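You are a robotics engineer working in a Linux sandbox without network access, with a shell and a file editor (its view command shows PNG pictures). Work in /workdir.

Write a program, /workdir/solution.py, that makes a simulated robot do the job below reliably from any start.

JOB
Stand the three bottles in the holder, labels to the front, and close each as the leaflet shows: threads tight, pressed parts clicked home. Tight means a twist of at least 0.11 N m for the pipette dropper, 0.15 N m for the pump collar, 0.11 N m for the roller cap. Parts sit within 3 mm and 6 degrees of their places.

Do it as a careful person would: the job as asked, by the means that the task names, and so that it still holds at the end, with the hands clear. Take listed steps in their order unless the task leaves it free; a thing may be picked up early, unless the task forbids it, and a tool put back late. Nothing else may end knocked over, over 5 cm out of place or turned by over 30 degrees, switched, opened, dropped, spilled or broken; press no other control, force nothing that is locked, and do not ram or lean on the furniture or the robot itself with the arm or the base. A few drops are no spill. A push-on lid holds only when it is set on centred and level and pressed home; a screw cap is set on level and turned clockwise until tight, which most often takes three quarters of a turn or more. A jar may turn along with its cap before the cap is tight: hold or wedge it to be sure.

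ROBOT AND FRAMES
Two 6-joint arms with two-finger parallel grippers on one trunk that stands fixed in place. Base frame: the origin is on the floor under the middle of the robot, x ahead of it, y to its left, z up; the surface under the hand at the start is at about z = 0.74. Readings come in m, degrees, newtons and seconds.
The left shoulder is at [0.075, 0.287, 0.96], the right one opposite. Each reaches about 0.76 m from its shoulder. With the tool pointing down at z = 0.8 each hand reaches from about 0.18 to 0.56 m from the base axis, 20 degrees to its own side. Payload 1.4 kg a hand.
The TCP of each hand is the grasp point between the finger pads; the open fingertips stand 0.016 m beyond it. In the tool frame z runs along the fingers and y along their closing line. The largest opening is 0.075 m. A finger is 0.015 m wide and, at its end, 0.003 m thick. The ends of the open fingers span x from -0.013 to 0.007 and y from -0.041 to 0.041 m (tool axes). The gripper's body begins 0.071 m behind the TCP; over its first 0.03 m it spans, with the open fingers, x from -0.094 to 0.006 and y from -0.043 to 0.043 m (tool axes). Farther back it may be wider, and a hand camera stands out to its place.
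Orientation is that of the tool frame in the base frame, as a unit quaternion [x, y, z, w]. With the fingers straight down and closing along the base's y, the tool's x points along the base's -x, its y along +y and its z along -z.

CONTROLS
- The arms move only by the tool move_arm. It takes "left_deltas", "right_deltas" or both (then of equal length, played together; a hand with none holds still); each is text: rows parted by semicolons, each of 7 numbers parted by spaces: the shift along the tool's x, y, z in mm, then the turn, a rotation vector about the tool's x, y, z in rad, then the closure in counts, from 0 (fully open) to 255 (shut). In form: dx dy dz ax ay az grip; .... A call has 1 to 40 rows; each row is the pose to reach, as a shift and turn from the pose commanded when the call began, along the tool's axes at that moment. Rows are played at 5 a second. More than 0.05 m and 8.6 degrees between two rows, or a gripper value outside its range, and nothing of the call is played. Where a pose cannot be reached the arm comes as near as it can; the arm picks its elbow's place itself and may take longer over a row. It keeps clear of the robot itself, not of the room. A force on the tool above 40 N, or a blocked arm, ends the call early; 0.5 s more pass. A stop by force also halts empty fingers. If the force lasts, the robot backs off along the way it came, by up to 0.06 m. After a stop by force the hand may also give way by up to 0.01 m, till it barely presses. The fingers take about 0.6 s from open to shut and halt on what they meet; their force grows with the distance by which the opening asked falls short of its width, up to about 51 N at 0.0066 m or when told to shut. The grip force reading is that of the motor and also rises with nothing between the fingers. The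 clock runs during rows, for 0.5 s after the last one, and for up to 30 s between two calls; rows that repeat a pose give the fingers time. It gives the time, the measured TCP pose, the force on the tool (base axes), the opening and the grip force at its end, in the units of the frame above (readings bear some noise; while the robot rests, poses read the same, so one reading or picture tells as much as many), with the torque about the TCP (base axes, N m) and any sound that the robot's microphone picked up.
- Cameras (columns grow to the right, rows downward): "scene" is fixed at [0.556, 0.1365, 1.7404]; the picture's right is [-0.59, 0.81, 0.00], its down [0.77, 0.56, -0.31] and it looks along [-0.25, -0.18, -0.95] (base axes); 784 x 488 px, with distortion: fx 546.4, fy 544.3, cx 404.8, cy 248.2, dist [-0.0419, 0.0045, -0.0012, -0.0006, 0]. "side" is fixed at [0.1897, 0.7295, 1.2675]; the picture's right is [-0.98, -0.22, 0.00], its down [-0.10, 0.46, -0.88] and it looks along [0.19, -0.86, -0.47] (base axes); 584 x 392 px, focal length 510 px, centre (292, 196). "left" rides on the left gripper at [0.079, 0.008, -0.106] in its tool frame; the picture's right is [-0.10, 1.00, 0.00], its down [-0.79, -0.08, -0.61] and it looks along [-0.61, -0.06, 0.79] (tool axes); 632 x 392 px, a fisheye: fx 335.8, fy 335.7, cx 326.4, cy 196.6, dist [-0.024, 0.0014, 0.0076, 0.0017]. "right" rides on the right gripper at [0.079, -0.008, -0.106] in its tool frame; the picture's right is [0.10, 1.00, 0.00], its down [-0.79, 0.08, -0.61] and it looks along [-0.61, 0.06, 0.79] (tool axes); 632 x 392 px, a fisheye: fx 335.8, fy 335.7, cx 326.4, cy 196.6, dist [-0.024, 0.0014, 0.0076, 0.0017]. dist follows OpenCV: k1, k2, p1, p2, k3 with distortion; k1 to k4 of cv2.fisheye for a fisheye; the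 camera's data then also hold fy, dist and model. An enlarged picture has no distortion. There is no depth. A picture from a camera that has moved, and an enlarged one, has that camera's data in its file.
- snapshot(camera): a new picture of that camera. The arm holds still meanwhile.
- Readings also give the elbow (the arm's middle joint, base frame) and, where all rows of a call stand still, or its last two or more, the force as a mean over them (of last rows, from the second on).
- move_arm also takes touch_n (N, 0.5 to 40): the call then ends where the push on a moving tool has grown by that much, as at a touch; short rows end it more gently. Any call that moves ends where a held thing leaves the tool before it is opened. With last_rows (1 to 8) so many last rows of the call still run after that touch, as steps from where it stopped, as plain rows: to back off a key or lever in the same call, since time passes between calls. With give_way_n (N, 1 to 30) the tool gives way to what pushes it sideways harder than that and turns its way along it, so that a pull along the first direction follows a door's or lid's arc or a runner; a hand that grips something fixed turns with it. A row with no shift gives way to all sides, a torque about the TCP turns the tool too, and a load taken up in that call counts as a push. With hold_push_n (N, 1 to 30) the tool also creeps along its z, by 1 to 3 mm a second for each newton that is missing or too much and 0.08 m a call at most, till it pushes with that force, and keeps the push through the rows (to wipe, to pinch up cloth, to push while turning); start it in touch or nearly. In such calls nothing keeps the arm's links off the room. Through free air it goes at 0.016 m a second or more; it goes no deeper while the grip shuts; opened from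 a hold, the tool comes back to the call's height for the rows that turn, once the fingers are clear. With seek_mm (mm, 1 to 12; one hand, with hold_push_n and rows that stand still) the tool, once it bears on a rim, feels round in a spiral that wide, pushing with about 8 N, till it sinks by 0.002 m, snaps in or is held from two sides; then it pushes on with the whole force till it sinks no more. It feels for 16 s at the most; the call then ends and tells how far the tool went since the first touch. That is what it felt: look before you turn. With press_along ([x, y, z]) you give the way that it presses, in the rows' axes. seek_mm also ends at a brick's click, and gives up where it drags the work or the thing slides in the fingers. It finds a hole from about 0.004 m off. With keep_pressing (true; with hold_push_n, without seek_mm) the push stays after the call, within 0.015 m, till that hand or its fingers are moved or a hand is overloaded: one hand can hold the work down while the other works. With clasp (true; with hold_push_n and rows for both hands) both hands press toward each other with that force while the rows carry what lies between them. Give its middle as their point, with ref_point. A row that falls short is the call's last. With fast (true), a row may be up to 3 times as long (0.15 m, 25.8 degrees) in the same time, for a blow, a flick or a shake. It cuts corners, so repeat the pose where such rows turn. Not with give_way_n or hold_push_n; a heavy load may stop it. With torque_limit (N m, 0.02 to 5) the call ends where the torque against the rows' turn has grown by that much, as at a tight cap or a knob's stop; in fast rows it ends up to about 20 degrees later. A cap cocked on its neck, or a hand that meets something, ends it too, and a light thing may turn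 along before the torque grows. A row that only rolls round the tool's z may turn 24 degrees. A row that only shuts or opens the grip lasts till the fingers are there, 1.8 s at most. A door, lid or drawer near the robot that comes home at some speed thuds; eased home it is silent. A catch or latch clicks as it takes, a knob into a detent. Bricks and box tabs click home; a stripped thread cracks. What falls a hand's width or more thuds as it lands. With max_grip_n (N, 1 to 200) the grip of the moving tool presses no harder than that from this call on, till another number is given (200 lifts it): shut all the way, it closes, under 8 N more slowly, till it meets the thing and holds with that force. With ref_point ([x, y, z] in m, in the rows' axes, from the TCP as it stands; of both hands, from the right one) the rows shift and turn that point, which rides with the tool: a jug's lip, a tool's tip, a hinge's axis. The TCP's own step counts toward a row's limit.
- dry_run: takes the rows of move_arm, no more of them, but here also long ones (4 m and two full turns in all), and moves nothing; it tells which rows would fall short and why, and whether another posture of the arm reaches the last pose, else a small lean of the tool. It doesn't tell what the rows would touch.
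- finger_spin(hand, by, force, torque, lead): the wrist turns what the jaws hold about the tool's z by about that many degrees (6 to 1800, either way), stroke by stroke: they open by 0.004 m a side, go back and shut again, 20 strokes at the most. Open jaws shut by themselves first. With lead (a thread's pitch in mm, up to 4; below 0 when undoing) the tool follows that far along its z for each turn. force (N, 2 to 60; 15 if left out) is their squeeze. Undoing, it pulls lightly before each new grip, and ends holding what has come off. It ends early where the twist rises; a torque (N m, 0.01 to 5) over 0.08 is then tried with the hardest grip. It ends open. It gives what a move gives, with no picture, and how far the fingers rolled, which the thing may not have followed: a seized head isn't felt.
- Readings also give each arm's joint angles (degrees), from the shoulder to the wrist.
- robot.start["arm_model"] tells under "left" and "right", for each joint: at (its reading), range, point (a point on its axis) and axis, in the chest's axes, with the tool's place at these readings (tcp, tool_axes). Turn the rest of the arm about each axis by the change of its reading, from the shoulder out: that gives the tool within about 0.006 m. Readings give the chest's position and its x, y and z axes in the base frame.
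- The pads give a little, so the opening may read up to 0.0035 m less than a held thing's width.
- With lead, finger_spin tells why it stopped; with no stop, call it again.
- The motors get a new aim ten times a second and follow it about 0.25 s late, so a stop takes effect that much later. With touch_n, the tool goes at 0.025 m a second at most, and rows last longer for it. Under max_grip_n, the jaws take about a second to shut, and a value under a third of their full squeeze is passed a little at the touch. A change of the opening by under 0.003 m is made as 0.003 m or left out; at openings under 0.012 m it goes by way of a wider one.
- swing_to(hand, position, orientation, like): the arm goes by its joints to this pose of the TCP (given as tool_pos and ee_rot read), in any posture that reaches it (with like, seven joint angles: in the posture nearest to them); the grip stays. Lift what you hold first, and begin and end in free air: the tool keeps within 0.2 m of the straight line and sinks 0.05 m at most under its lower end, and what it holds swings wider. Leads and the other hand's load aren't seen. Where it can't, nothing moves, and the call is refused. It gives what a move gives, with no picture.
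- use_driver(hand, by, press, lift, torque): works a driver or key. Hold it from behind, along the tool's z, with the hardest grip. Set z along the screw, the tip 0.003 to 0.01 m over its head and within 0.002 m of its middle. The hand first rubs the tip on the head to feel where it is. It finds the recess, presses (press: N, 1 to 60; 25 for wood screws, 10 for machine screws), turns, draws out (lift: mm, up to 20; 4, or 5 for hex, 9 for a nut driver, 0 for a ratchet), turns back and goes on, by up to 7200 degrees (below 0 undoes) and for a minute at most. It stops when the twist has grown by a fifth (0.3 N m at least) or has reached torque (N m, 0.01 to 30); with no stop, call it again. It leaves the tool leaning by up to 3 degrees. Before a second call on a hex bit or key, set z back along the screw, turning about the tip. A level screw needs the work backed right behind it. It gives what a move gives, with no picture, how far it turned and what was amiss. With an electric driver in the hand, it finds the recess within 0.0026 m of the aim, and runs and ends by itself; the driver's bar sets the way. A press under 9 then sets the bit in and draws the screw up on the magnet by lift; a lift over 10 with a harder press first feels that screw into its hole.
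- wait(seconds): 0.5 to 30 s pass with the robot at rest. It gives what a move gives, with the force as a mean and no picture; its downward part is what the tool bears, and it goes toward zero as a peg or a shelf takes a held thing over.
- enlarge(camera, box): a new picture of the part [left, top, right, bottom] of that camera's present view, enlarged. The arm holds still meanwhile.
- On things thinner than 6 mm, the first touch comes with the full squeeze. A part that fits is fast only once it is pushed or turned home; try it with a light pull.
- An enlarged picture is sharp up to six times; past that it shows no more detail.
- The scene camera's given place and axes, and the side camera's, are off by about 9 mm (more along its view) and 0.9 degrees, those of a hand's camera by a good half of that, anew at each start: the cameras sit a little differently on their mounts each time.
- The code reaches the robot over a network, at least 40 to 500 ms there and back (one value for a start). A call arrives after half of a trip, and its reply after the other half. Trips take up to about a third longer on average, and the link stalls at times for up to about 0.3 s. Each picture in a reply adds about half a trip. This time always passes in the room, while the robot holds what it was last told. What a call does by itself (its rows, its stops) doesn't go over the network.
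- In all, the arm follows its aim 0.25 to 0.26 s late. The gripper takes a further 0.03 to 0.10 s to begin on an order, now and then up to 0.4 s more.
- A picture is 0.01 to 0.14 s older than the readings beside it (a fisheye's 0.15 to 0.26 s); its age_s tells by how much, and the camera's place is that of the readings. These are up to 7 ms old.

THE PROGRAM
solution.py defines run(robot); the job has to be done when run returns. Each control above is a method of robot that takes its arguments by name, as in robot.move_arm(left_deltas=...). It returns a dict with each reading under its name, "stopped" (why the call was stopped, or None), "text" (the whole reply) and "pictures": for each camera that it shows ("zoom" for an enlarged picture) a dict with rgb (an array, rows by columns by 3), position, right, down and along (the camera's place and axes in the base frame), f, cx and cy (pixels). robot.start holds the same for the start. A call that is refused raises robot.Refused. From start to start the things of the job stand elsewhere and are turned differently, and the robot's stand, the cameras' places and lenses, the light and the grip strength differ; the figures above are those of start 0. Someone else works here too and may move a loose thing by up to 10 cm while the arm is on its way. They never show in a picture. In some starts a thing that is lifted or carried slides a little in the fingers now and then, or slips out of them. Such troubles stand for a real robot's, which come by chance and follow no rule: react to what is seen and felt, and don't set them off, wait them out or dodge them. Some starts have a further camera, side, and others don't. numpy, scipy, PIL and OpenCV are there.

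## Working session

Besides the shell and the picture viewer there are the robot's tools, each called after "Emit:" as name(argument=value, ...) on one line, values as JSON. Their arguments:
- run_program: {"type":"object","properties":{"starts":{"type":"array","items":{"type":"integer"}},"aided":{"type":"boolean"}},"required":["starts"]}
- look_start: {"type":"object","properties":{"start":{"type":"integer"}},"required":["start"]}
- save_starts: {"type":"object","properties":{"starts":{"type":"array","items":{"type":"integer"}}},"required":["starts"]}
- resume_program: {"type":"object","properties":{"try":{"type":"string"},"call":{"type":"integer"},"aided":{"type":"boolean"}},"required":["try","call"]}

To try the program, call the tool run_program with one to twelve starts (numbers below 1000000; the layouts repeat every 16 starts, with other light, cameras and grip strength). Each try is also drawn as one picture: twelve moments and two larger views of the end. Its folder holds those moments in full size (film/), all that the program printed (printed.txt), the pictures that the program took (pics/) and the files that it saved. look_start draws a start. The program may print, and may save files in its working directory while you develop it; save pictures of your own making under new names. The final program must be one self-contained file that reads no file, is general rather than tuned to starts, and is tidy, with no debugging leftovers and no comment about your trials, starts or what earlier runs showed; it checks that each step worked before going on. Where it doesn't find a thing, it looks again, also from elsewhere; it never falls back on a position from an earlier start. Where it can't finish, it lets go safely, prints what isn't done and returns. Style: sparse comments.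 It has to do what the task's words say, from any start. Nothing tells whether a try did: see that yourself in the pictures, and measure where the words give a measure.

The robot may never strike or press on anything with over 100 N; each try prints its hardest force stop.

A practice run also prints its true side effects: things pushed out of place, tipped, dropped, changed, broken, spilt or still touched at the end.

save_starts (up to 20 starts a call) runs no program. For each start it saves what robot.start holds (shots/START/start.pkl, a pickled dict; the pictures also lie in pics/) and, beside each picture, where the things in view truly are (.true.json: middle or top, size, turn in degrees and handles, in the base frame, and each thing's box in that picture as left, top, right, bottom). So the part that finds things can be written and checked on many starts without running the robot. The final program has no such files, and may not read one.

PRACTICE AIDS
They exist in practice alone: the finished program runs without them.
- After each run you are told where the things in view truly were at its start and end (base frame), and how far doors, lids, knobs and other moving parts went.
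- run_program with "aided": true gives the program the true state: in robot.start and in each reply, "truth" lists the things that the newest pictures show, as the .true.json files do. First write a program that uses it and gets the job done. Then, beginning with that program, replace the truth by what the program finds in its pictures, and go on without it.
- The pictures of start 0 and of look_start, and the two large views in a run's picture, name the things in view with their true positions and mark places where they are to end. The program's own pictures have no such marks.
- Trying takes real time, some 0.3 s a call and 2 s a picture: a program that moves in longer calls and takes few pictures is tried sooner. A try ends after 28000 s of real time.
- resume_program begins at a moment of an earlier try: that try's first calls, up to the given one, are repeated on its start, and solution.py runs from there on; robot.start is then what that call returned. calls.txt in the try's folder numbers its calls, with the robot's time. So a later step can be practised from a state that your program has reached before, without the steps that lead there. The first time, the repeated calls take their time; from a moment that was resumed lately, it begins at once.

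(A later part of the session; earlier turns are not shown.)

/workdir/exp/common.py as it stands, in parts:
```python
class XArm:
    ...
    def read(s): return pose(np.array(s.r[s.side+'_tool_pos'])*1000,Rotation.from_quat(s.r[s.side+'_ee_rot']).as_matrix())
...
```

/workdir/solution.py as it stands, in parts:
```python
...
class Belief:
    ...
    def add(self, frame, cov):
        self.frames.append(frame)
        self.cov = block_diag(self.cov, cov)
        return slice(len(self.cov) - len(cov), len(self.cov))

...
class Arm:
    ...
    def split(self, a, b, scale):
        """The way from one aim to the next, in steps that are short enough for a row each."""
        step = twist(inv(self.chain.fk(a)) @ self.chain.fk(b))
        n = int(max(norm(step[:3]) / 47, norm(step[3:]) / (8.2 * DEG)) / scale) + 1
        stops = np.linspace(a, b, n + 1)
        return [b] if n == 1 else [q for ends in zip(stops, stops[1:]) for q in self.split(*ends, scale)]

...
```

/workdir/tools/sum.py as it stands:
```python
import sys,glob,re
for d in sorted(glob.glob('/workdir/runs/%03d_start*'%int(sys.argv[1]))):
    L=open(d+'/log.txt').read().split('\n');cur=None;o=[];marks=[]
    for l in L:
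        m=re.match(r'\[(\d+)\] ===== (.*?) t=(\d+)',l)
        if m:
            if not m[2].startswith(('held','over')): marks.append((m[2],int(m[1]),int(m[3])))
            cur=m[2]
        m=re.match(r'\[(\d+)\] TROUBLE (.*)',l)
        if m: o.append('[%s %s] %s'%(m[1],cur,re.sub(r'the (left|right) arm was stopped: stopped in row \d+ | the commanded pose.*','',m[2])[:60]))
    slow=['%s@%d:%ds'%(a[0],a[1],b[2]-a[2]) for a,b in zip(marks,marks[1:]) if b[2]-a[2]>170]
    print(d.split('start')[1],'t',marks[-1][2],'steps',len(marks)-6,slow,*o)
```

Emit:
run_program(starts=[171,172,173,174,176,177,178,179,180,181,182,191], aided=true)

```text
start 171: the program ran to its end; ended at 1087 s after 621 calls; force stops 0; side effects: none; picture: runs/057_start171/film.png
truly, at the start (base frame, m): capping holder middle [0.586, -0.122, 0.758], turned -85.0 degrees; dropper show bottle middle [0.584, 0.105, 0.781], turned -88.0 degrees; spray show bottle middle [0.511, 0.187, 0.781], turned -88.0 degrees; roller show bottle middle [0.586, 0.189, 0.781], turned -88.0 degrees; spray pump middle [0.603, -0.382, 0.789], turned -81.0 degrees; neck wiper middle [0.523, -0.307, 0.75], turned -81.0 degrees; pipette dropper middle [0.461, -0.321, 0.757], turned 155.0 degrees; pump collar middle [0.539, -0.406, 0.751], turned -81.0 degrees; spray button middle [0.459, -0.368, 0.751], turned -81.0 degrees; spray cover middle [0.444, 0.184, 0.767], turned -88.0 degrees; roller ball middle [0.531, -0.357, 0.755], turned -81.0 degrees; roller cap middle [0.469, 0.101, 0.759], turned -88.0 degrees; closure tray middle [0.526, -0.357, 0.774], turned -81.0 degrees; show bottle tray middle [0.518, 0.145, 0.745], turned -88.0 degrees
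truly, at the end (base frame, m): capping holder middle [0.586, -0.122, 0.758], turned -85.0 degrees; dropper show bottle middle [0.584, -0.058, 0.791], turned -87.0 degrees; spray show bottle middle [0.589, -0.123, 0.791], turned -85.0 degrees; roller show bottle middle [0.596, -0.186, 0.791], turned -87.0 degrees; spray pump middle [0.589, -0.123, 0.809], turned -89.0 degrees; neck wiper middle [0.584, -0.058, 0.827], turned -67.0 degrees; pipette dropper middle [0.584, -0.058, 0.815], turned 66.0 degrees; pump collar middle [0.589, -0.123, 0.827], turned -72.0 degrees; spray button middle [0.589, -0.123, 0.85], turned -54.0 degrees; spray cover middle [0.589, -0.123, 0.84], turned -113.0 degrees; roller ball middle [0.596, -0.186, 0.831], turned -76.0 degrees; roller cap middle [0.596, -0.186, 0.832], turned -124.0 degrees
not home [] t=1087

start 172: the program ran to its end; ended at 1248 s after 583 calls; force stops 0; side effects: none; picture: runs/057_start172/film.png
truly, at the start (base frame, m): capping holder middle [0.499, 0.06, 0.758], turned -11.0 degrees; dropper show bottle middle [0.604, 0.236, 0.781], turned -88.0 degrees; spray show bottle middle [0.53, 0.317, 0.781], turned -88.0 degrees; roller show bottle middle [0.605, 0.32, 0.781], turned -88.0 degrees; spray pump middle [0.582, -0.255, 0.789], turned -100.0 degrees; neck wiper middle [0.531, -0.158, 0.75], turned -100.0 degrees; pipette dropper middle [0.524, -0.269, 0.761], turned 15.0 degrees; pump collar middle [0.513, -0.257, 0.751], turned -100.0 degrees; spray button middle [0.45, -0.195, 0.751], turned -100.0 degrees; spray cover middle [0.463, 0.314, 0.767], turned -88.0 degrees; roller ball middle [0.522, -0.208, 0.755], turned -100.0 degrees; roller cap middle [0.489,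 0.231, 0.759], turned -88.0 degrees; show bottle tray middle [0.537, 0.275, 0.745], turned -88.0 degrees; closure tray middle [0.517, -0.207, 0.774], turned -100.0 degrees
truly, at the end (base frame, m): capping holder middle [0.499, 0.06, 0.758], turned -11.0 degrees; dropper show bottle middle [0.437, 0.076, 0.791], turned -14.0 degrees; spray show bottle middle [0.499, 0.063, 0.791], turned -11.0 degrees; roller show bottle middle [0.562, 0.051, 0.791], turned -13.0 degrees; spray pump middle [0.499, 0.063, 0.809], turned -53.0 degrees; neck wiper middle [0.437, 0.076, 0.827], turned -56.0 degrees; pipette dropper middle [0.437, 0.076, 0.815], turned -176.0 degrees; pump collar middle [0.499, 0.063, 0.827], turned -74.0 degrees; spray button middle [0.499, 0.063, 0.85], turned -73.0 degrees; spray cover middle [0.499, 0.063, 0.84], turned -121.0 degrees; roller ball middle [0.562, 0.051, 0.831], turned -105.0 degrees; roller cap middle [0.562, 0.051, 0.832], turned -112.0 degrees
not home [] t=1248

start 173: the program ran to its end; ended at 837 s after 444 calls; force stops 0; side effects: none; picture: runs/057_start173/film.png
truly, at the start (base frame, m): capping holder middle [0.417, -0.061, 0.758], turned -34.0 degrees; dropper show bottle middle [0.506, 0.154, 0.781], turned -90.0 degrees; spray show bottle middle [0.437, 0.238, 0.781], turned -90.0 degrees; roller show bottle middle [0.512, 0.238, 0.781], turned -90.0 degrees; spray pump middle [0.494, -0.302, 0.789], turned -86.0 degrees; neck wiper middle [0.421, -0.221, 0.75], turned -86.0 degrees; pipette dropper middle [0.345, -0.335, 0.756], turned -32.0 degrees; pump collar middle [0.428, -0.321, 0.751], turned -86.0 degrees; spray button middle [0.352, -0.276, 0.751], turned -86.0 degrees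; spray cover middle [0.37, 0.239, 0.767], turned -90.0 degrees; roller ball middle [0.424, -0.271, 0.755], turned -86.0 degrees; roller cap middle [0.391, 0.154, 0.759], turned -90.0 degrees; closure tray middle [0.419, -0.272, 0.774], turned -86.0 degrees; face cloth middle [0.596, 0.466, 0.758], its own corners [[0.694, 0.554, 0.756], [0.505, 0.555, 0.747], [0.496, 0.403, 0.747], [0.694, 0.376, 0.751]], 39% lying open; show bottle tray middle [0.441, 0.196, 0.745], turned -90.0 degrees; face cloth tray middle [0.595, 0.465, 0.76], turned -90.0 degrees
truly, at the end (base frame, m): capping holder middle [0.417, -0.061, 0.758], turned -34.0 degrees; dropper show bottle middle [0.366, -0.022, 0.791], turned -36.0 degrees; spray show bottle middle [0.419, -0.058, 0.791], turned -34.0 degrees; roller show bottle middle [0.473, -0.094, 0.791], turned -36.0 degrees; spray pump middle [0.419, -0.058, 0.809], turned -64.0 degrees; neck wiper middle [0.366, -0.022, 0.827], turned -52.0 degrees; pipette dropper middle [0.366, -0.022, 0.815], turned 30.0 degrees; pump collar middle [0.419, -0.058, 0.827], turned -58.0 degrees; spray button middle [0.419, -0.058, 0.85], turned -49.0 degrees; spray cover middle [0.419, -0.058, 0.84], turned -125.0 degrees; roller ball middle [0.473, -0.094, 0.831], turned -63.0 degrees; roller cap middle [0.473, -0.094, 0.832], turned -138.0 degrees
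not home [] t=837

start 174: the program ran to its end; ended at 1079 s after 550 calls; force stops 0; side effects: none; picture: runs/057_start174/film.png
truly, at the start (base frame, m): capping holder middle [0.522, -0.071, 0.758], turned 150.0 degrees; dropper show bottle middle [0.582, 0.172, 0.781], turned -78.0 degrees; spray show bottle middle [0.496, 0.239, 0.781], turned -78.0 degrees; roller show bottle middle [0.569, 0.255, 0.781], turned -78.0 degrees; spray pump middle [0.542, -0.306, 0.789], turned -90.0 degrees; neck wiper middle [0.475, -0.22, 0.75], turned -90.0 degrees; pipette dropper middle [0.484, -0.446, 0.753], turned 116.0 degrees; pump collar middle [0.475, -0.32, 0.751], turned -90.0 degrees; spray button middle [0.402, -0.27, 0.751], turned -90.0 degrees; spray cover middle [0.43, 0.224, 0.767], turned -78.0 degrees; roller ball middle [0.475, -0.27, 0.755], turned -90.0 degrees; roller cap middle [0.47, 0.147, 0.759], turned -78.0 degrees; closure tray middle [0.47, -0.27, 0.774], turned -90.0 degrees; show bottle tray middle [0.509, 0.199, 0.745], turned -78.0 degrees; face cloth middle [0.646, 0.466, 0.758], its own corners [[0.744, 0.554, 0.756], [0.555, 0.555, 0.747], [0.546, 0.403, 0.747], [0.744, 0.376, 0.751]], 39% lying open; face cloth tray middle [0.645, 0.465, 0.76], turned -90.0 degrees
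truly, at the end (base frame, m): capping holder middle [0.522, -0.071, 0.758], turned 150.0 degrees; dropper show bottle middle [0.576, -0.106, 0.791], turned 148.0 degrees; spray show bottle middle [0.52, -0.074, 0.791], turned 150.0 degrees; roller show bottle middle [0.465, -0.043, 0.791], turned 148.0 degrees; spray pump middle [0.52, -0.074, 0.809], turned -78.0 degrees; neck wiper middle [0.576, -0.106, 0.827], turned -83.0 degrees; pipette dropper middle [0.576, -0.106, 0.815], turned -152.0 degrees; pump collar middle [0.52, -0.074, 0.827], turned -50.0 degrees; spray button middle [0.52, -0.074, 0.85], turned -71.0 degrees; spray cover middle [0.52, -0.074, 0.84], turned -114.0 degrees; roller ball middle [0.465, -0.043, 0.831], turned -53.0 degrees; roller cap middle [0.465, -0.043, 0.832], turned -100.0 degrees
not home [] t=1079

start 176: the program ran to its end; ended at 1024 s after 495 calls; force stops 0; side effects: none; picture: runs/057_start176/film.png
truly, at the start (base frame, m): capping holder middle [0.39, -0.1, 0.758], turned -134.0 degrees; dropper show bottle middle [0.471, 0.17, 0.781], turned -86.0 degrees; spray show bottle middle [0.395, 0.249, 0.781], turned -86.0 degrees; roller show bottle middle [0.47, 0.254, 0.781], turned -86.0 degrees; spray pump middle [0.442, -0.356, 0.789], turned -90.0 degrees; neck wiper middle [0.375, -0.271, 0.75], turned -91.0 degrees; pipette dropper middle [0.362, -0.264, 0.756], turned -162.0 degrees; pump collar middle [0.375, -0.37, 0.751], turned -90.0 degrees; spray button middle [0.302, -0.32, 0.751], turned -90.0 degrees; spray cover middle [0.328, 0.244, 0.767], turned -86.0 degrees; roller ball middle [0.375, -0.32, 0.755], turned -90.0 degrees; roller cap middle [0.356, 0.162, 0.759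], turned -86.0 degrees; closure tray middle [0.37, -0.32, 0.774], turned -90.0 degrees; face cloth middle [0.546, 0.416, 0.758], its own corners [[0.644, 0.504, 0.756], [0.455, 0.505, 0.747], [0.446, 0.353, 0.747], [0.644, 0.326, 0.751]], 39% lying open; face cloth tray middle [0.545, 0.415, 0.76], turned -90.0 degrees; show bottle tray middle [0.403, 0.207, 0.745], turned -86.0 degrees
truly, at the end (base frame, m): capping holder middle [0.39, -0.1, 0.758], turned -134.0 degrees; dropper show bottle middle [0.437, -0.056, 0.791], turned -136.0 degrees; spray show bottle middle [0.393, -0.102, 0.791], turned -133.0 degrees; roller show bottle middle [0.349, -0.149, 0.791], turned -136.0 degrees; spray pump middle [0.393, -0.102, 0.809], turned -63.0 degrees; neck wiper middle [0.437, -0.056, 0.827], turned -66.0 degrees; pipette dropper middle [0.437, -0.056, 0.815], turned 123.0 degrees; pump collar middle [0.393, -0.102, 0.827], turned -62.0 degrees; spray button middle [0.393, -0.102, 0.85], turned -3.0 degrees; spray cover middle [0.393, -0.102, 0.84], turned -79.0 degrees; roller ball middle [0.349, -0.149, 0.831], turned -56.0 degrees; roller cap middle [0.349, -0.149, 0.832], turned -122.0 degrees
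not home [] t=1024

start 177: the program ran to its end; ended at 1131 s after 474 calls; force stops 0; side effects: none; picture: runs/057_start177/film.png
truly, at the start (base frame, m): capping holder middle [0.476, -0.091, 0.758], turned 113.0 degrees; dropper show bottle middle [0.489, 0.099, 0.781], turned -116.0 degrees; spray show bottle middle [0.463, 0.206, 0.781], turned -116.0 degrees; roller show bottle middle [0.53, 0.173, 0.781], turned -116.0 degrees; spray pump middle [0.492, -0.356, 0.789], turned -90.0 degrees; neck wiper middle [0.425, -0.27, 0.75], turned -90.0 degrees; pipette dropper middle [0.39, -0.47, 0.752], turned 108.0 degrees; pump collar middle [0.425, -0.37, 0.751], turned -90.0 degrees; spray button middle [0.352, -0.32, 0.751], turned -90.0 degrees; spray cover middle [0.403, 0.235, 0.767], turned -116.0 degrees; roller ball middle [0.425, -0.32, 0.755], turned -90.0 degrees; roller cap middle [0.386, 0.15, 0.759], turned -116.0 degrees; show bottle tray middle [0.449, 0.166, 0.745], turned -116.0 degrees; closure tray middle [0.42, -0.32, 0.774], turned -90.0 degrees
truly, at the end (base frame, m): capping holder middle [0.476, -0.091, 0.758], turned 113.0 degrees; dropper show bottle middle [0.497, -0.151, 0.791], turned 110.0 degrees; spray show bottle middle [0.472, -0.092, 0.791], turned 113.0 degrees; roller show bottle middle [0.448, -0.033, 0.791], turned 110.0 degrees; spray pump middle [0.472, -0.092, 0.809], turned -60.0 degrees; neck wiper middle [0.497, -0.151, 0.827], turned -80.0 degrees; pipette dropper middle [0.497, -0.151, 0.815], turned 4.0 degrees; pump collar middle [0.472, -0.092, 0.827], turned -65.0 degrees; spray button middle [0.472, -0.092, 0.85], turned -57.0 degrees; spray cover middle [0.472,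 -0.092, 0.84], turned -155.0 degrees; roller ball middle [0.448, -0.033, 0.831], turned -60.0 degrees; roller cap middle [0.448, -0.033, 0.832], turned -137.0 degrees
not home [] t=1131

start 178: the program ran to its end; ended at 886 s after 480 calls; force stops 0; side effects: none; picture: runs/057_start178/film.png
truly, at the start (base frame, m): capping holder middle [0.391, -0.19, 0.758], turned -172.0 degrees; dropper show bottle middle [0.533, 0.057, 0.781], turned -86.0 degrees; spray show bottle middle [0.457, 0.136, 0.781], turned -86.0 degrees; roller show bottle middle [0.532, 0.141, 0.781], turned -86.0 degrees; spray pump middle [0.483, -0.41, 0.789], turned -92.0 degrees; neck wiper middle [0.419, -0.322, 0.75], turned -92.0 degrees; pipette dropper middle [0.32, -0.43, 0.757], turned 35.0 degrees; pump collar middle [0.416, -0.422, 0.751], turned -92.0 degrees; spray button middle [0.344, -0.37, 0.751], turned -92.0 degrees; spray cover middle [0.391, 0.131, 0.767], turned -86.0 degrees; roller ball middle [0.417, -0.372, 0.755], turned -92.0 degrees; roller cap middle [0.418, 0.049, 0.759], turned -86.0 degrees; closure tray middle [0.412, -0.372, 0.774], turned -92.0 degrees; face cloth middle [0.596, 0.366, 0.758], its own corners [[0.694, 0.454, 0.756], [0.505, 0.455, 0.747], [0.496, 0.303, 0.747], [0.694, 0.276, 0.751]], 39% lying open; face cloth tray middle [0.595, 0.365, 0.76], turned -90.0 degrees; show bottle tray middle [0.465, 0.094, 0.745], turned -86.0 degrees
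truly, at the end (base frame, m): capping holder middle [0.391, -0.19, 0.758], turned -172.0 degrees; dropper show bottle middle [0.455, -0.186, 0.791], turned -175.0 degrees; spray show bottle middle [0.391, -0.195, 0.791], turned -172.0 degrees; roller show bottle middle [0.328, -0.203, 0.791], turned -174.0 degrees; spray pump middle [0.391, -0.195, 0.809], turned -79.0 degrees; neck wiper middle [0.455, -0.186, 0.827], turned -76.0 degrees; pipette dropper middle [0.455, -0.186, 0.815], turned -168.0 degrees; pump collar middle [0.391, -0.195, 0.827], turned -90.0 degrees; spray button middle [0.391, -0.195, 0.85], turned -54.0 degrees; spray cover middle [0.391, -0.195, 0.84], turned -121.0 degrees; roller ball middle [0.328, -0.203, 0.831], turned -67.0 degrees; roller cap middle [0.328, -0.203, 0.832], turned -112.0 degrees
not home [] t=886

start 179: the program ran to its end; ended at 911 s after 503 calls; force stops 0; side effects: none; picture: runs/057_start179/film.png
truly, at the start (base frame, m): capping holder middle [0.493, -0.075, 0.758], turned -154.0 degrees; dropper show bottle middle [0.609, 0.079, 0.781], turned -88.0 degrees; spray show bottle middle [0.536, 0.16, 0.781], turned -88.0 degrees; roller show bottle middle [0.611, 0.163, 0.781], turned -88.0 degrees; spray pump middle [0.605, -0.407, 0.789], turned -88.0 degrees; neck wiper middle [0.535, -0.323, 0.75], turned -88.0 degrees; pipette dropper middle [0.605, -0.28, 0.754], turned 151.0 degrees; pump collar middle [0.538, -0.423, 0.751], turned -88.0 degrees; spray button middle [0.464, -0.375, 0.751], turned -88.0 degrees; spray cover middle [0.469, 0.158, 0.767], turned -88.0 degrees; roller ball middle [0.537, -0.373, 0.755], turned -88.0 degrees; roller cap middle [0.494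, 0.075, 0.759], turned -88.0 degrees; show bottle tray middle [0.543, 0.119, 0.745], turned -88.0 degrees; closure tray middle [0.532, -0.373, 0.774], turned -88.0 degrees
truly, at the end (base frame, m): capping holder middle [0.493, -0.075, 0.758], turned -154.0 degrees; dropper show bottle middle [0.553, -0.05, 0.791], turned -156.0 degrees; spray show bottle middle [0.495, -0.079, 0.791], turned -154.0 degrees; roller show bottle middle [0.438, -0.107, 0.791], turned -156.0 degrees; spray pump middle [0.495, -0.079, 0.809], turned -63.0 degrees; neck wiper middle [0.553, -0.05, 0.827], turned -74.0 degrees; pipette dropper middle [0.553, -0.05, 0.815], turned -90.0 degrees; pump collar middle [0.495, -0.079, 0.827], turned -72.0 degrees; spray button middle [0.495, -0.079, 0.85], turned -54.0 degrees; spray cover middle [0.495, -0.079, 0.84], turned -115.0 degrees; roller ball middle [0.438, -0.107, 0.831], turned -66.0 degrees; roller cap middle [0.438, -0.107, 0.832], turned -106.0 degrees
[184] the dropper isn't where it should be
not home [] t=911

start 180: the program ran to its end; ended at 1061 s after 591 calls; force stops 0; side effects: none; picture: runs/057_start180/film.png
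truly, at the start (base frame, m): capping holder middle [0.544, -0.163, 0.758], turned -22.0 degrees; dropper show bottle middle [0.587, 0.021, 0.781], turned -126.0 degrees; spray show bottle middle [0.579, 0.13, 0.781], turned -126.0 degrees; roller show bottle middle [0.64, 0.086, 0.781], turned -126.0 degrees; spray pump middle [0.602, -0.401, 0.789], turned -85.0 degrees; neck wiper middle [0.528, -0.322, 0.75], turned -85.0 degrees; pipette dropper middle [0.487, -0.451, 0.757], turned 82.0 degrees; pump collar middle [0.537, -0.421, 0.751], turned -85.0 degrees; spray button middle [0.46, -0.378, 0.751], turned -85.0 degrees; spray cover middle [0.525, 0.169, 0.767], turned -126.0 degrees; roller ball middle [0.532, -0.371, 0.755], turned -85.0 degrees; roller cap middle [0.494, 0.088, 0.759], turned -126.0 degrees; closure tray middle [0.527, -0.372, 0.774], turned -85.0 degrees
truly, at the end (base frame, m): capping holder middle [0.544, -0.163, 0.758], turned -22.0 degrees; dropper show bottle middle [0.486, -0.135, 0.791], turned -25.0 degrees; spray show bottle middle [0.545, -0.159, 0.791], turned -23.0 degrees; roller show bottle middle [0.605, -0.183, 0.791], turned -24.0 degrees; spray pump middle [0.545, -0.16, 0.809], turned -80.0 degrees; neck wiper middle [0.486, -0.135, 0.827], turned -61.0 degrees; pipette dropper middle [0.486, -0.135, 0.815], turned 0.0 degrees; pump collar middle [0.545, -0.159, 0.827], turned -114.0 degrees; spray button middle [0.545, -0.16, 0.85], turned -59.0 degrees; spray cover middle [0.545, -0.159, 0.84], turned -161.0 degrees; roller ball middle [0.605, -0.183, 0.831], turned -72.0 degrees; roller cap middle [0.605, -0.183, 0.832], turned -150.0 degrees
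not home [] t=1061

start 181: the program ran to its end; ended at 992 s after 498 calls; force stops 0; side effects: none; picture: runs/057_start181/film.png
truly, at the start (base frame, m): capping holder middle [0.441, -0.154, 0.758], turned 21.0 degrees; dropper show bottle middle [0.527, 0.104, 0.781], turned -76.0 degrees; spray show bottle middle [0.439, 0.169, 0.781], turned -76.0 degrees; roller show bottle middle [0.512, 0.187, 0.781], turned -76.0 degrees; spray pump middle [0.492, -0.384, 0.789], turned -88.0 degrees; neck wiper middle [0.422, -0.3, 0.75], turned -88.0 degrees; pipette dropper middle [0.337, -0.38, 0.756], turned 74.0 degrees; pump collar middle [0.426, -0.4, 0.751], turned -88.0 degrees; spray button middle [0.351, -0.353, 0.751], turned -88.0 degrees; spray cover middle [0.374, 0.153, 0.767], turned -76.0 degrees; roller ball middle [0.424, -0.35, 0.755], turned -88.0 degrees; roller cap middle [0.415, 0.077, 0.759], turned -76.0 degrees; show bottle tray middle [0.454, 0.13, 0.745], turned -76.0 degrees; closure tray middle [0.419, -0.35, 0.774], turned -88.0 degrees; show bottle leaflet middle [0.729, -0.144, 0.873], turned -87.0 degrees; face cloth middle [0.596, 0.366, 0.758], its own corners [[0.694, 0.454, 0.756], [0.505, 0.455, 0.747], [0.496, 0.303, 0.747], [0.694, 0.276, 0.751]], 39% lying open
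truly, at the end (base frame, m): capping holder middle [0.441, -0.154, 0.758], turned 21.0 degrees; dropper show bottle middle [0.38, -0.173, 0.791], turned 19.0 degrees; spray show bottle middle [0.439, -0.15, 0.791], turned 21.0 degrees; roller show bottle middle [0.5, -0.127, 0.791], turned 21.0 degrees; spray pump middle [0.439, -0.15, 0.809], turned -53.0 degrees; neck wiper middle [0.38, -0.173, 0.827], turned -68.0 degrees; pipette dropper middle [0.38, -0.173, 0.815], turned -45.0 degrees; pump collar middle [0.439, -0.15, 0.827], turned -75.0 degrees; spray button middle [0.439, -0.15, 0.85], turned -57.0 degrees; spray cover middle [0.439, -0.15, 0.84], turned -115.0 degrees; roller ball middle [0.5, -0.127, 0.831], turned -68.0 degrees; roller cap middle [0.5, -0.127, 0.832], turned -107.0 degrees
not home [] t=991

start 182: the program ran to its end; ended at 1130 s after 484 calls; force stops 0; side effects: none; picture: runs/057_start182/film.png
truly, at the start (base frame, m): capping holder middle [0.426, -0.129, 0.758], turned -63.0 degrees; dropper show bottle middle [0.52, 0.117, 0.781], turned -79.0 degrees; spray show bottle middle [0.435, 0.186, 0.781], turned -79.0 degrees; roller show bottle middle [0.509, 0.201, 0.781], turned -79.0 degrees; spray pump middle [0.492, -0.406, 0.789], turned -90.0 degrees; neck wiper middle [0.425, -0.32, 0.751], turned -91.0 degrees; pipette dropper middle [0.379, -0.333, 0.756], turned -56.0 degrees; pump collar middle [0.425, -0.42, 0.751], turned -90.0 degrees; spray button middle [0.352, -0.37, 0.751], turned -90.0 degrees; spray cover middle [0.369, 0.173, 0.767], turned -79.0 degrees; roller ball middle [0.425, -0.37, 0.755], turned -90.0 degrees; roller cap middle [0.407, 0.095, 0.759], turned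 -79.0 degrees; closure tray middle [0.42, -0.37, 0.774], turned -90.0 degrees; face cloth middle [0.596, 0.366, 0.758], its own corners [[0.694, 0.454, 0.756], [0.505, 0.455, 0.747], [0.496, 0.303, 0.747], [0.694, 0.276, 0.751]], 39% lying open; face cloth tray middle [0.595, 0.365, 0.76], turned -90.0 degrees; show bottle tray middle [0.448, 0.146, 0.745], turned -79.0 degrees
truly, at the end (base frame, m): capping holder middle [0.426, -0.129, 0.758], turned -63.0 degrees; dropper show bottle middle [0.401, -0.07, 0.791], turned -65.0 degrees; spray show bottle middle [0.429, -0.127, 0.791], turned -63.0 degrees; roller show bottle middle [0.459, -0.184, 0.791], turned -65.0 degrees; spray pump middle [0.429, -0.127, 0.809], turned -41.0 degrees; neck wiper middle [0.401, -0.07, 0.827], turned -45.0 degrees; pipette dropper middle [0.401, -0.07, 0.815], turned -84.0 degrees; pump collar middle [0.429, -0.127, 0.827], turned -59.0 degrees; spray button middle [0.429, -0.127, 0.85], turned -52.0 degrees; spray cover middle [0.429, -0.127, 0.84], turned -113.0 degrees; roller ball middle [0.459, -0.184, 0.831], turned -64.0 degrees; roller cap middle [0.459, -0.184, 0.832], turned -113.0 degrees
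not home [] t=1130

start 191: the program ran to its end; ended at 1557 s after 686 calls; force stops 0; side effects: none; picture: runs/057_start191/film.png
truly, at the start (base frame, m): capping holder middle [0.513, 0.033, 0.758], turned -66.0 degrees; dropper show bottle middle [0.577, 0.238, 0.781], turned -96.0 degrees; spray show bottle middle [0.515, 0.328, 0.781], turned -96.0 degrees; roller show bottle middle [0.59, 0.321, 0.781], turned -96.0 degrees; spray pump middle [0.538, -0.257, 0.789], turned -90.0 degrees; neck wiper middle [0.476, -0.166, 0.751], turned -71.0 degrees; pipette dropper middle [0.481, -0.142, 0.761], turned 31.0 degrees; pump collar middle [0.471, -0.271, 0.751], turned -90.0 degrees; spray button middle [0.398, -0.22, 0.751], turned -90.0 degrees; spray cover middle [0.448, 0.335, 0.767], turned -96.0 degrees; roller ball middle [0.471, -0.221, 0.755], turned -90.0 degrees; roller cap middle [0.462, 0.249, 0.759], turned -96.0 degrees; closure tray middle [0.466, -0.221, 0.774], turned -90.0 degrees; show bottle tray middle [0.516, 0.286, 0.745], turned -96.0 degrees
truly, at the end (base frame, m): capping holder middle [0.513, 0.033, 0.758], turned -66.0 degrees; dropper show bottle middle [0.491, 0.093, 0.791], turned -69.0 degrees; spray show bottle middle [0.516, 0.035, 0.791], turned -66.0 degrees; roller show bottle middle [0.542, -0.024, 0.791], turned -69.0 degrees; spray pump middle [0.516, 0.035, 0.809], turned -38.0 degrees; neck wiper middle [0.491, 0.093, 0.827], turned -153.0 degrees; pipette dropper middle [0.491, 0.093, 0.815], turned -18.0 degrees; pump collar middle [0.516, 0.035, 0.827], turned -65.0 degrees; spray button middle [0.516, 0.035, 0.85], turned -59.0 degrees; spray cover middle [0.516, 0.035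, 0.84], turned -125.0 degrees; roller ball middle [0.542, -0.024, 0.831], turned -71.0 degrees; roller cap middle [0.542, -0.024, 0.832], turned -126.0 degrees
[169] the fingers don't get round the dropper
not home [] t=1557
```

```bash
cd /workdir && python3 tools/sum.py 57 | cut -c1-260; cat tools/build.py; cat src/a_base.py
```

```text
171 t 1087 steps 16 []
172 t 1248 steps 15 []
173 t 837 steps 14 []
174 t 1079 steps 17 []
176 t 1024 steps 15 []
177 t 1131 steps 14 []
178 t 886 steps 14 []
179 t 911 steps 15 [] [179 dropper] the dropper isn't where it should be
180 t 1061 steps 18 []
181 t 991 steps 15 []
182 t 1130 steps 16 []
191 t 1557 steps 20 [] [163 wiper] the fingers don't get round the dropper
import sys,re
# build.py [final] files...  -> solution.py
a=sys.argv[1:]
final=a[0]=='final'
if final: a=a[1:]
txt='\n\n'.join(open(f).read() for f in a)
if final:
    txt='\n'.join(l for l in txt.split('\n') if not l.rstrip().endswith('#D'))
    txt=re.sub(r'\n{4,}','\n\n\n',txt)
open('/workdir/solution.py','w').write(txt)
compile(txt,'solution.py','exec')
"""Stands three show bottles in their holder and closes them as the leaflet shows."""
from contextlib import suppress
from copy import copy
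from itertools import product

import cv2
import numpy as np
from scipy import ndimage
from scipy.linalg import block_diag
from scipy.spatial import cKDTree
from scipy.spatial.transform import Rotation
import pickle, time, os  #D

# Lengths are in millimetres and angles in radians; poses are 4x4 matrices.
DEG = np.pi / 180
UP = np.array([0.0, 0.0, 1.0])
TABLE = 740.0
FINGERS_DOWN = np.diag([-1.0, 1.0, -1.0])

DBG = dict(text=[], pics=[], reads=[], calls=0, npic=0, draw=[])  #D
def dbg(*a):  #D
    np.set_printoptions(precision=2, suppress=True, linewidth=200)  #D
    with open('log.txt', 'a') as f: print('[%d]' % DBG['calls'], *[('%.3f' % x if isinstance(x, (float, np.floating)) else x) for x in a], file=f)  #D
def dump(kind, x):  #D
    with open('log.pkl', 'ab') as f: pickle.dump((kind, DBG['calls'], x), f)  #D


class Failed(Exception):
    """A step didn't work."""


class Lost(Failed):
    """A thing wasn't found anywhere."""


class Stuck(Failed):
    """A thing can't be taken as long as the others stay where they are."""


# ---------------------------------------------------------------- geometry

def rot(v):
    return cv2.Rodrigues(np.asarray(v, float).reshape(3, 1))[0]


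def rotvec(R):
    return Rotation.from_matrix(R[:3, :3]).as_rotvec()


def rot_z(a):
    return rot([0, 0, a])


def pose(p=(0, 0, 0), R=None):
    T = np.eye(4)
    T[:3, 3] = p
    if R is not None:
        T[:3, :3] = R
    return T


def inv(T):
    return pose(-T[:3, :3].T @ T[:3, 3], T[:3, :3].T)


def apply(T, P):
    return np.asarray(P, float) @ T[:3, :3].T + T[:3, 3]


def shifted(T, d):
    return pose(T[:3, 3] + d, T[:3, :3])


def raised(T, h):
    return shifted(T, h * UP)


def turned(T, v, about):
    R = rot(v)
    return pose(about - R @ about, R) @ T


def between(A, B, s):
    v = rotvec(B[:3, :3] @ A[:3, :3].T)
    return pose(A[:3, 3] + s * (B[:3, 3] - A[:3, 3]), rot(s * v) @ A[:3, :3])


def twist(T):
    return np.r_[T[:3, 3], rotvec(T)]


def from_twist(x):
    return pose(x[:3], rot(x[3:]))


def adjoint(T):
    A = np.zeros((6, 6))
    A[:3, :3] = A[3:, 3:] = T[:3, :3]
    A[:3, 3:] = np.cross(T[:3, 3], T[:3, :3].T).T
    return A


def norm(v):
    return float(np.linalg.norm(v))


def unit(v):
    v = np.asarray(v, float)
    return v / np.maximum(np.linalg.norm(v, axis=-1, keepdims=True), 1e-12)


def wrap(a):
    return (a + np.pi) % (2 * np.pi) - np.pi


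def bearing(v):
    return float(np.arctan2(v[1], v[0]))


def tool_pose(p, heading, lean=0.0):
    """Fingers down, the camera looking along heading; lean swings the fingertips that way."""
    return pose(p, rot_z(heading) @ rot([0, -lean, 0]) @ FINGERS_DOWN)


# ---------------------------------------------------------------- kinematics

class Chain:
    """One arm: base yaw, three pitch joints, wrist yaw and roll, with the same signs for both arms."""

    def __init__(self, model, chest):
        live = [i for i, a in enumerate(model["axis"]) if any(a)]
        self.live = live
        self.zero = np.array([0, 0, 90, 90, 90, 0]) * DEG
        at = np.array(model["at"])[live] * DEG
        self.points = (np.array(model["point"])[live] + chest) * 1000
        self.axes = unit(np.array(model["axis"])[live])
        self.rest = pose((np.array(model["tcp"]) + chest) * 1000, np.array(model["tool_axes"]).T)
        rest, self.points, axes = self.frames(self.zero - at)
        self.rest = pose(rest[:3, 3], FINGERS_DOWN)
        self.sign = np.sign(axes.sum(1))
        self.axes = np.abs(np.round(axes))
        ends = (np.array(model["range"])[live] * DEG - self.zero[:, None]) * self.sign[:, None]
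        self.low, self.high = ends.min(1), ends.max(1)
        self.base = self.points[0]

    def joints(self, reading):
        return (np.array(reading)[self.live] * DEG - self.zero) * self.sign

    def frames(self, q):
        T, points, axes = np.eye(4), [], []
        for p, a, angle in zip(self.points, self.axes, q):
            points.append(apply(T, p))
            axes.append(T[:3, :3] @ a)
            R = rot(a * angle)
            T = T @ pose(p - R @ p, R)
        return T @ self.rest, np.array(points), np.array(axes)

    def fk(self, q):
        return self.frames(q)[0]

    def jacobian(self, q):
        T, points, axes = self.frames(q)
        return np.vstack([np.cross(axes, T[:3, 3] - points).T, axes.T])

    def ik(self, T):
        P = self.points
        wrist0 = np.array([P[5, 0], P[5, 1], P[4, 2]])
        wrist = apply(T @ inv(self.rest), wrist0) - P[0]
        yaw = bearing(wrist)
        R = rot_z(-yaw) @ T[:3, :3] @ FINGERS_DOWN
        pitch, side = np.arctan2(R[0, 2], R[2, 2]), -np.arcsin(np.clip(R[1, 2], -1, 1))
        roll = np.arctan2(R[1, 0], R[1, 1])
        d = rot_z(-yaw) @ wrist + P[0] - rot([0, pitch, 0]) @ (wrist0 - P[3]) - P[1]
        upper, fore = P[2] - P[1], P[3] - P[2]
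        a, b = norm(upper), norm(fore)
        c = (d[0] ** 2 + d[2] ** 2 - a * a - b * b) / (2 * a * b)
        if abs(c) > 1:
            return None
        bend = np.arccos(c)
        shoulder = np.arctan2(d[0], d[2]) - np.arctan2(b * np.sin(bend), a + b * c)
        elbow = bend - np.arctan2(fore[0], fore[2])
        return np.array([yaw, shoulder, elbow, pitch - shoulder - elbow, side, roll])

    def room(self, q):
        """How far the joints are from their ends and the elbow from being stretched."""
        return float(min((q - self.low).min(), (self.high - q).min(), q[2] + 62 * DEG))
```

```bash
cd /workdir && python3 tools/build.py final src/*.py && cp solution.py exp/final_058.py && rm -rf exp/src_058 && cp -r src exp/src_058 && wc -l solution.py && python3 -c "import ast;ast.parse(open('solution.py').read())" && grep -nE "dbg|#D|open\(|pickle|truth|np\.save|imwrite|start [0-9]|trial|earlier" solution.py | head -20; grep -c "#" solution.py; grep -n "print(" solution.py
```

```text
2499 solution.py
30
2499:            print("Not done: the %s (%s)." % (name, troubles.get(name, "it didn't get home")))
```

```bash
cd /workdir && grep -n "#" solution.py; sed -n 1,40p solution.py; tail -80 solution.py
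```

```text
13:# Lengths are in millimetres and angles in radians; poses are 4x4 matrices.
32:# ---------------------------------------------------------------- geometry
117:# ---------------------------------------------------------------- kinematics
181:# ---------------------------------------------------------------- solids
182:# A solid gives the points and tangents of the edges that an eye may see, and tells what lies in it.
337:    # Corners of one finger, with y counted from its tip's inner face.
366:# ---------------------------------------------------------------- seeing
560:# ---------------------------------------------------------------- keeping track
744:# ---------------------------------------------------------------- the things
925:# The closures in the leaflet's order: the bottle, the seated part's height on it, then the seat's other measures.
936:# Lying on their sides, these look alike either way round.
938:# Its edges are faint, and those that show through it may be taken for its outline.
941:# The twist that the wrist has to read, in N m: what the job asks, and a margin for the joint's friction.
954:# ---------------------------------------------------------------- the arms
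956:# Half the width of each joint's dead band, and each joint's stiffness in N mm per radian.
1133:# ---------------------------------------------------------------- planning
1137:# With more lean than this, the gripper's body meets the table before a lying part does.
1141:# The hand as boxes (x from, x to, y from, y to, z from, z to), with y to either side; a finger's y counts from its pad.
1393:# ---------------------------------------------------------------- the cell
1451:    # Seeing
1509:    # Going about
1552:# ---------------------------------------------------------------- finding
1554:# Colours as ranges of the logarithms of red over green, blue over green, and brightness over white.
1576:# The colours that tell each thing, with points that show them; the first one leads the search.
1594:# Things that neither colour nor size tells from other things; they need a closer fit.
1598:# Places that the rack offers: its two holes, and its tray on either side.
1604:# Tilts in degrees at which things are looked for. A bottle that has fallen may also lean on something.
1940:# ---------------------------------------------------------------- handling
2075:        # So near the shoulder the arc is too flat to get past the button, so it begins round that.
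2319:# ---------------------------------------------------------------- the job
"""Stands three show bottles in their holder and closes them as the leaflet shows."""
from contextlib import suppress
from copy import copy
from itertools import product

import cv2
import numpy as np
from scipy import ndimage
from scipy.linalg import block_diag
from scipy.spatial import cKDTree
from scipy.spatial.transform import Rotation

# Lengths are in millimetres and angles in radians; poses are 4x4 matrices.
DEG = np.pi / 180
UP = np.array([0.0, 0.0, 1.0])
TABLE = 740.0
FINGERS_DOWN = np.diag([-1.0, 1.0, -1.0])


class Failed(Exception):
    """A step didn't work."""


class Lost(Failed):
    """A thing wasn't found anywhere."""


class Stuck(Failed):
    """A thing can't be taken as long as the others stay where they are."""


# ---------------------------------------------------------------- geometry

def rot(v):
    return cv2.Rodrigues(np.asarray(v, float).reshape(3, 1))[0]


def rotvec(R):
    return Rotation.from_matrix(R[:3, :3]).as_rotvec()

    seat = Seat(cell.things["rack"], ON_RACK["pump"][0][:3, 3], *CLOSURES["pump"][2:])
    with suppress(Failed):
        set_in(cell, arm, seat)
        leave_in(cell, arm, seat)
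    return not arm.held


def safe_spot(cell, arm):
    part, hold = arm.held, arm.grasp.hold
    room, options = cell.room(part), []
    for spot in cell.spots(part, False) + [np.r_[part.centre()[:2] - [90, 0], TABLE]]:
        for turn in SPINS[free_turns(room, part, hold, spot)][::2]:
            T = rested(part, hold, spot, turn)
            options.append((posture_cost(arm, room, T @ inv(part.local), hold.opening, 25), T))
    if not options:
        raise Failed("there is no room to put the %s down" % part.name)
    return min(options, key=lambda option: option[0])[1]


def attempt(cell, step, *arguments):
    """Runs a step; if it fails, gets the hands free and returns the trouble."""
    try:
        step(cell, *arguments)
    except Failed as trouble:
        for _ in range(3):
            with suppress(Failed):
                recover(cell)
                break
        return trouble


def comes_after(name):
    """The parts that have to be home before this one goes on."""
    if name in BOTTLES:
        return []
    bottle, order = CLOSURES[name][0], list(CLOSURES)
    return [bottle] + [other for other in order[:order.index(name)] if CLOSURES[other][0] == bottle]


def work(cell, patience, troubles):
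    """Keeps doing the next step of the first part that isn't home and can go on. One that is stuck waits a step."""
    stuck = []
    while True:
        ready = [name for name in patience if patience[name] > 0 and not cell.things[name].home
                 and all(cell.things[other].home for other in comes_after(name))]
        if not ready:
            return
        name = min(ready, key=stuck.count)
        trouble = attempt(cell, advance, cell.things[name])
        patience[name] -= np.inf if isinstance(trouble, Lost) else 2 if trouble else 1
        stuck = stuck + [name] * isinstance(trouble, Stuck) if trouble else []
        if trouble:
            troubles[name] = trouble


def inspect(cell):
    """Looks once more at the bottles and what tops them, from a second side where the first leaves a doubt."""
    tops = {bottle: cell.things[name] for name, (bottle, *_) in CLOSURES.items() if cell.things[name].home}
    unsure = list(tops.values())
    for turn, arm in ((turn, arm) for turn in (0, 0.8, -0.8) for arm in cell.arms):
        if unsure and lookout(cell, arm, raised(cell.holder.pose(), 70)[:3, 3], turn, 260, 28 * DEG):
            cell.look(arm, cell.holder.place(), 260, cell.holder)
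            unsure = [part for part in unsure if not (
                all(cell.look(arm, part.centre(), part.span + 60, part.parent, part)) and is_home(cell, part))]
    for part in unsure:
        part.lose()


def run(robot):
    cell = Cell(robot)
    patience, troubles = dict.fromkeys([*BOTTLES, *CLOSURES], 18), {}
    attempt(cell, survey)
    work(cell, patience, troubles)
    attempt(cell, inspect)
    work(cell, patience, troubles)
    for arm in cell.arms:
        attempt(cell, Cell.park, arm)
    for name in patience:
        if not cell.things[name].home:
            print("Not done: the %s (%s)." % (name, troubles.get(name, "it didn't get home")))
```

```bash
cd /workdir && cat > /tmp/chk.py <<'E'
import ast, builtins, collections
src=open('solution.py').read()
t=ast.parse(src)
defs=collections.OrderedDict()
for n in t.body:
    if isinstance(n,(ast.FunctionDef,ast.ClassDef)): defs[n.name]=n.lineno
    elif isinstance(n,ast.Assign):
        for x in n.targets:
            for y in ast.walk(x):
                if isinstance(y,ast.Name): defs[y.id]=n.lineno
    elif isinstance(n,(ast.Import,ast.ImportFrom)):
        for a in n.names: defs[(a.asname or a.name).split('.')[0]]=n.lineno
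loads=collections.Counter(); attrs=collections.Counter(); stores=set()
for n in ast.walk(t):
    if isinstance(n,ast.Name):
        if isinstance(n.ctx,ast.Load): loads[n.id]+=1
        else: stores.add(n.id)
    elif isinstance(n,ast.Attribute) and isinstance(n.ctx,ast.Load): attrs[n.attr]+=1
    elif isinstance(n,ast.arg): stores.add(n.arg)
    elif isinstance(n,(ast.FunctionDef,ast.ClassDef)): stores.add(n.name)
    elif isinstance(n,ast.ExceptHandler) and n.name: stores.add(n.name)
print('unused top', [k for k in defs if not loads[k]])
print('undefined', [k for k in loads if k not in defs and k not in stores and not hasattr(builtins,k)])
for c in ast.walk(t):
    if isinstance(c,ast.ClassDef):
        for m in c.body:
            if isinstance(m,ast.FunctionDef) and not m.name.startswith('__') and not attrs[m.name]: print('unused method',c.name,m.name)
sa=set()
for n in ast.walk(t):
    if isinstance(n,ast.Attribute) and isinstance(n.ctx,ast.Store): sa.add(n.attr)
print('attr never read',[a for a in sa if not attrs[a]])
for f in ast.walk(t):
    if isinstance(f,ast.FunctionDef):
        st={};ld=set()
        for n in ast.walk(f):
            if isinstance(n,ast.Name):
                if isinstance(n.ctx,ast.Store): st[n.id]=n.lineno
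                else: ld.add(n.id)
        for a in f.args.args:
            if a.arg not in ld and a.arg!='self': print('unused arg',f.name,a.arg)
        for k,l in st.items():
            if k not in ld and k!='_': print('unused local',f.name,k,l)
print(max(len(l) for l in src.splitlines()))
E
python3 /tmp/chk.py
```

```text
unused top ['run']
undefined []
attr never read ['force']
unused arg release cell
unused arg edges eye
131
```

```bash
cd /workdir && grep -n "\.force" src/*.py; grep -n "release(" src/*.py; grep -n -A12 "^def release" src/j_hands.py; awk 'length>120' solution.py | head
```

```text
src/f_arm.py:54:        self.force = np.array(reply[self.side + "_force"], float)
src/f_arm.py:102:            dump('move', (self.side, np.array([r[0] for r in rows[first:first + 40]]), self.q, self.force, self.torque, self.width, options, reply['stopped']))  #D
src/j_hands.py:175:    dbg(' swung in', seat.offset(arm.held), 'entry', seat.entry, arm.force, 'lag', (arm.aim - arm.q) / DEG)  #D
src/j_hands.py:256:        dbg(' sink', seat.offset(part), arm.force)  #D
src/j_hands.py:262:    dbg(' down', seat.offset(part), arm.force, TRUTH(part.name), TRUTH(seat.base.name))  #D
src/j_hands.py:282:            dbg(' press', force, arm.force, arm.tool.place() - arm.tool_at(goal)[:3, 3], cell.clicked)  #D
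src/j_hands.py:341:    dbg(' put down', part.bottom() - floor, arm.force, TRUTH(part.name))  #D
src/j_hands.py:358:    dbg('  turn %.0f' % (rotvec(arm.tool.pose() @ inv(start))[2] / DEG), 'dz %.1f' % (arm.tool.place()[2] - start[2, 3]), arm.force, arm.torque, arm.width, TRUTH(part.name))  #D
src/j_hands.py:302:def release(cell, arm, parent):
src/j_hands.py:324:    part = release(cell, arm, seat.base)
src/j_hands.py:344:    release(cell, arm, cell.belief.room)
302:def release(cell, arm, parent):
303-    grasp, part = arm.grasp, arm.held
304-    part.attach(parent)
305-    arm.grasp = None
306-    let_go(arm, grasp.hold.opening)
307-    return part
308-
309-
310-def withdraw(cell, arm, part):
311-    arm.follow(arm.steps(arm.q, cell.lifted(arm, arm.q, part.top() + 10), 10))
312-    if in_sight(arm, part):
313-        check(cell, arm, part, 1.3, *[part.parent] * isinstance(part.parent, Thing))
314-    dbg(' left', part.name, part.local[:3, 3], rotvec(part.local) / DEG, TRUTH(part.name))  #D
        P, t = self.visible_edges(solid, T, blockers, max(4.0, 4 * bounds(solid)[1] * self.f / norm(T[:3, 3]) / most), whole)
        values, ways = np.linalg.eigh(cov[3:, 3:] * ([[1, 1, 0], [1, 1, 0], [0, 0, 0]] if isinstance(solid, Lathe) else 1))
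        score = np.array([self.match(solid, start, shifts, slack, blockers).reshape(grid.shape[:3]) for start in starts])
        fits = [self.refine(solid, shifted(starts[i // len(shifts)], shifts[i % len(shifts)]), prior, T, blockers, 4.0 + slack)
    """An arm's end. Each joint is read off by a lasting error, by one that wanders with the posture, and by its play."""
    "wiper": Lathe((3.75, 0), (5.07, 0), (5.8, 1.02), (5.8, 8.5), (8.7, 8.5), (8.7, 13.57), (5.81, 13.57), (3.75, 11.52)),
    "dropper": Lathe((0, 0), (1.18, 0), (3.07, 10.26, SMOOTH), (3.07, 68.51), (10.81, 68.51), (10.81, 53.76), (12.93, 53.76),
    "pump": Lathe((0, -59.3), (0.9, -59.1, SMOOTH), (1.75, -58, SMOOTH), (1.75, -26, SMOOTH), (5.3, -15, SMOOTH), (5.3, 0),
                  (10, 0), (10, 2.6), (6.5, 2.6), (6.5, 12.05), (5.55, 13.05), (2.2, 13.05), (2.2, 20.6), (1.75, 21.1), (0, 21.1)),
    "ball": Lathe((0, 0), (5.11, 0), (5.84, 1.02), (5.84, 8.46), (7.66, 8.46), (7.66, 16.93), (6.13, 18.46), (4.72, 18.46),
```

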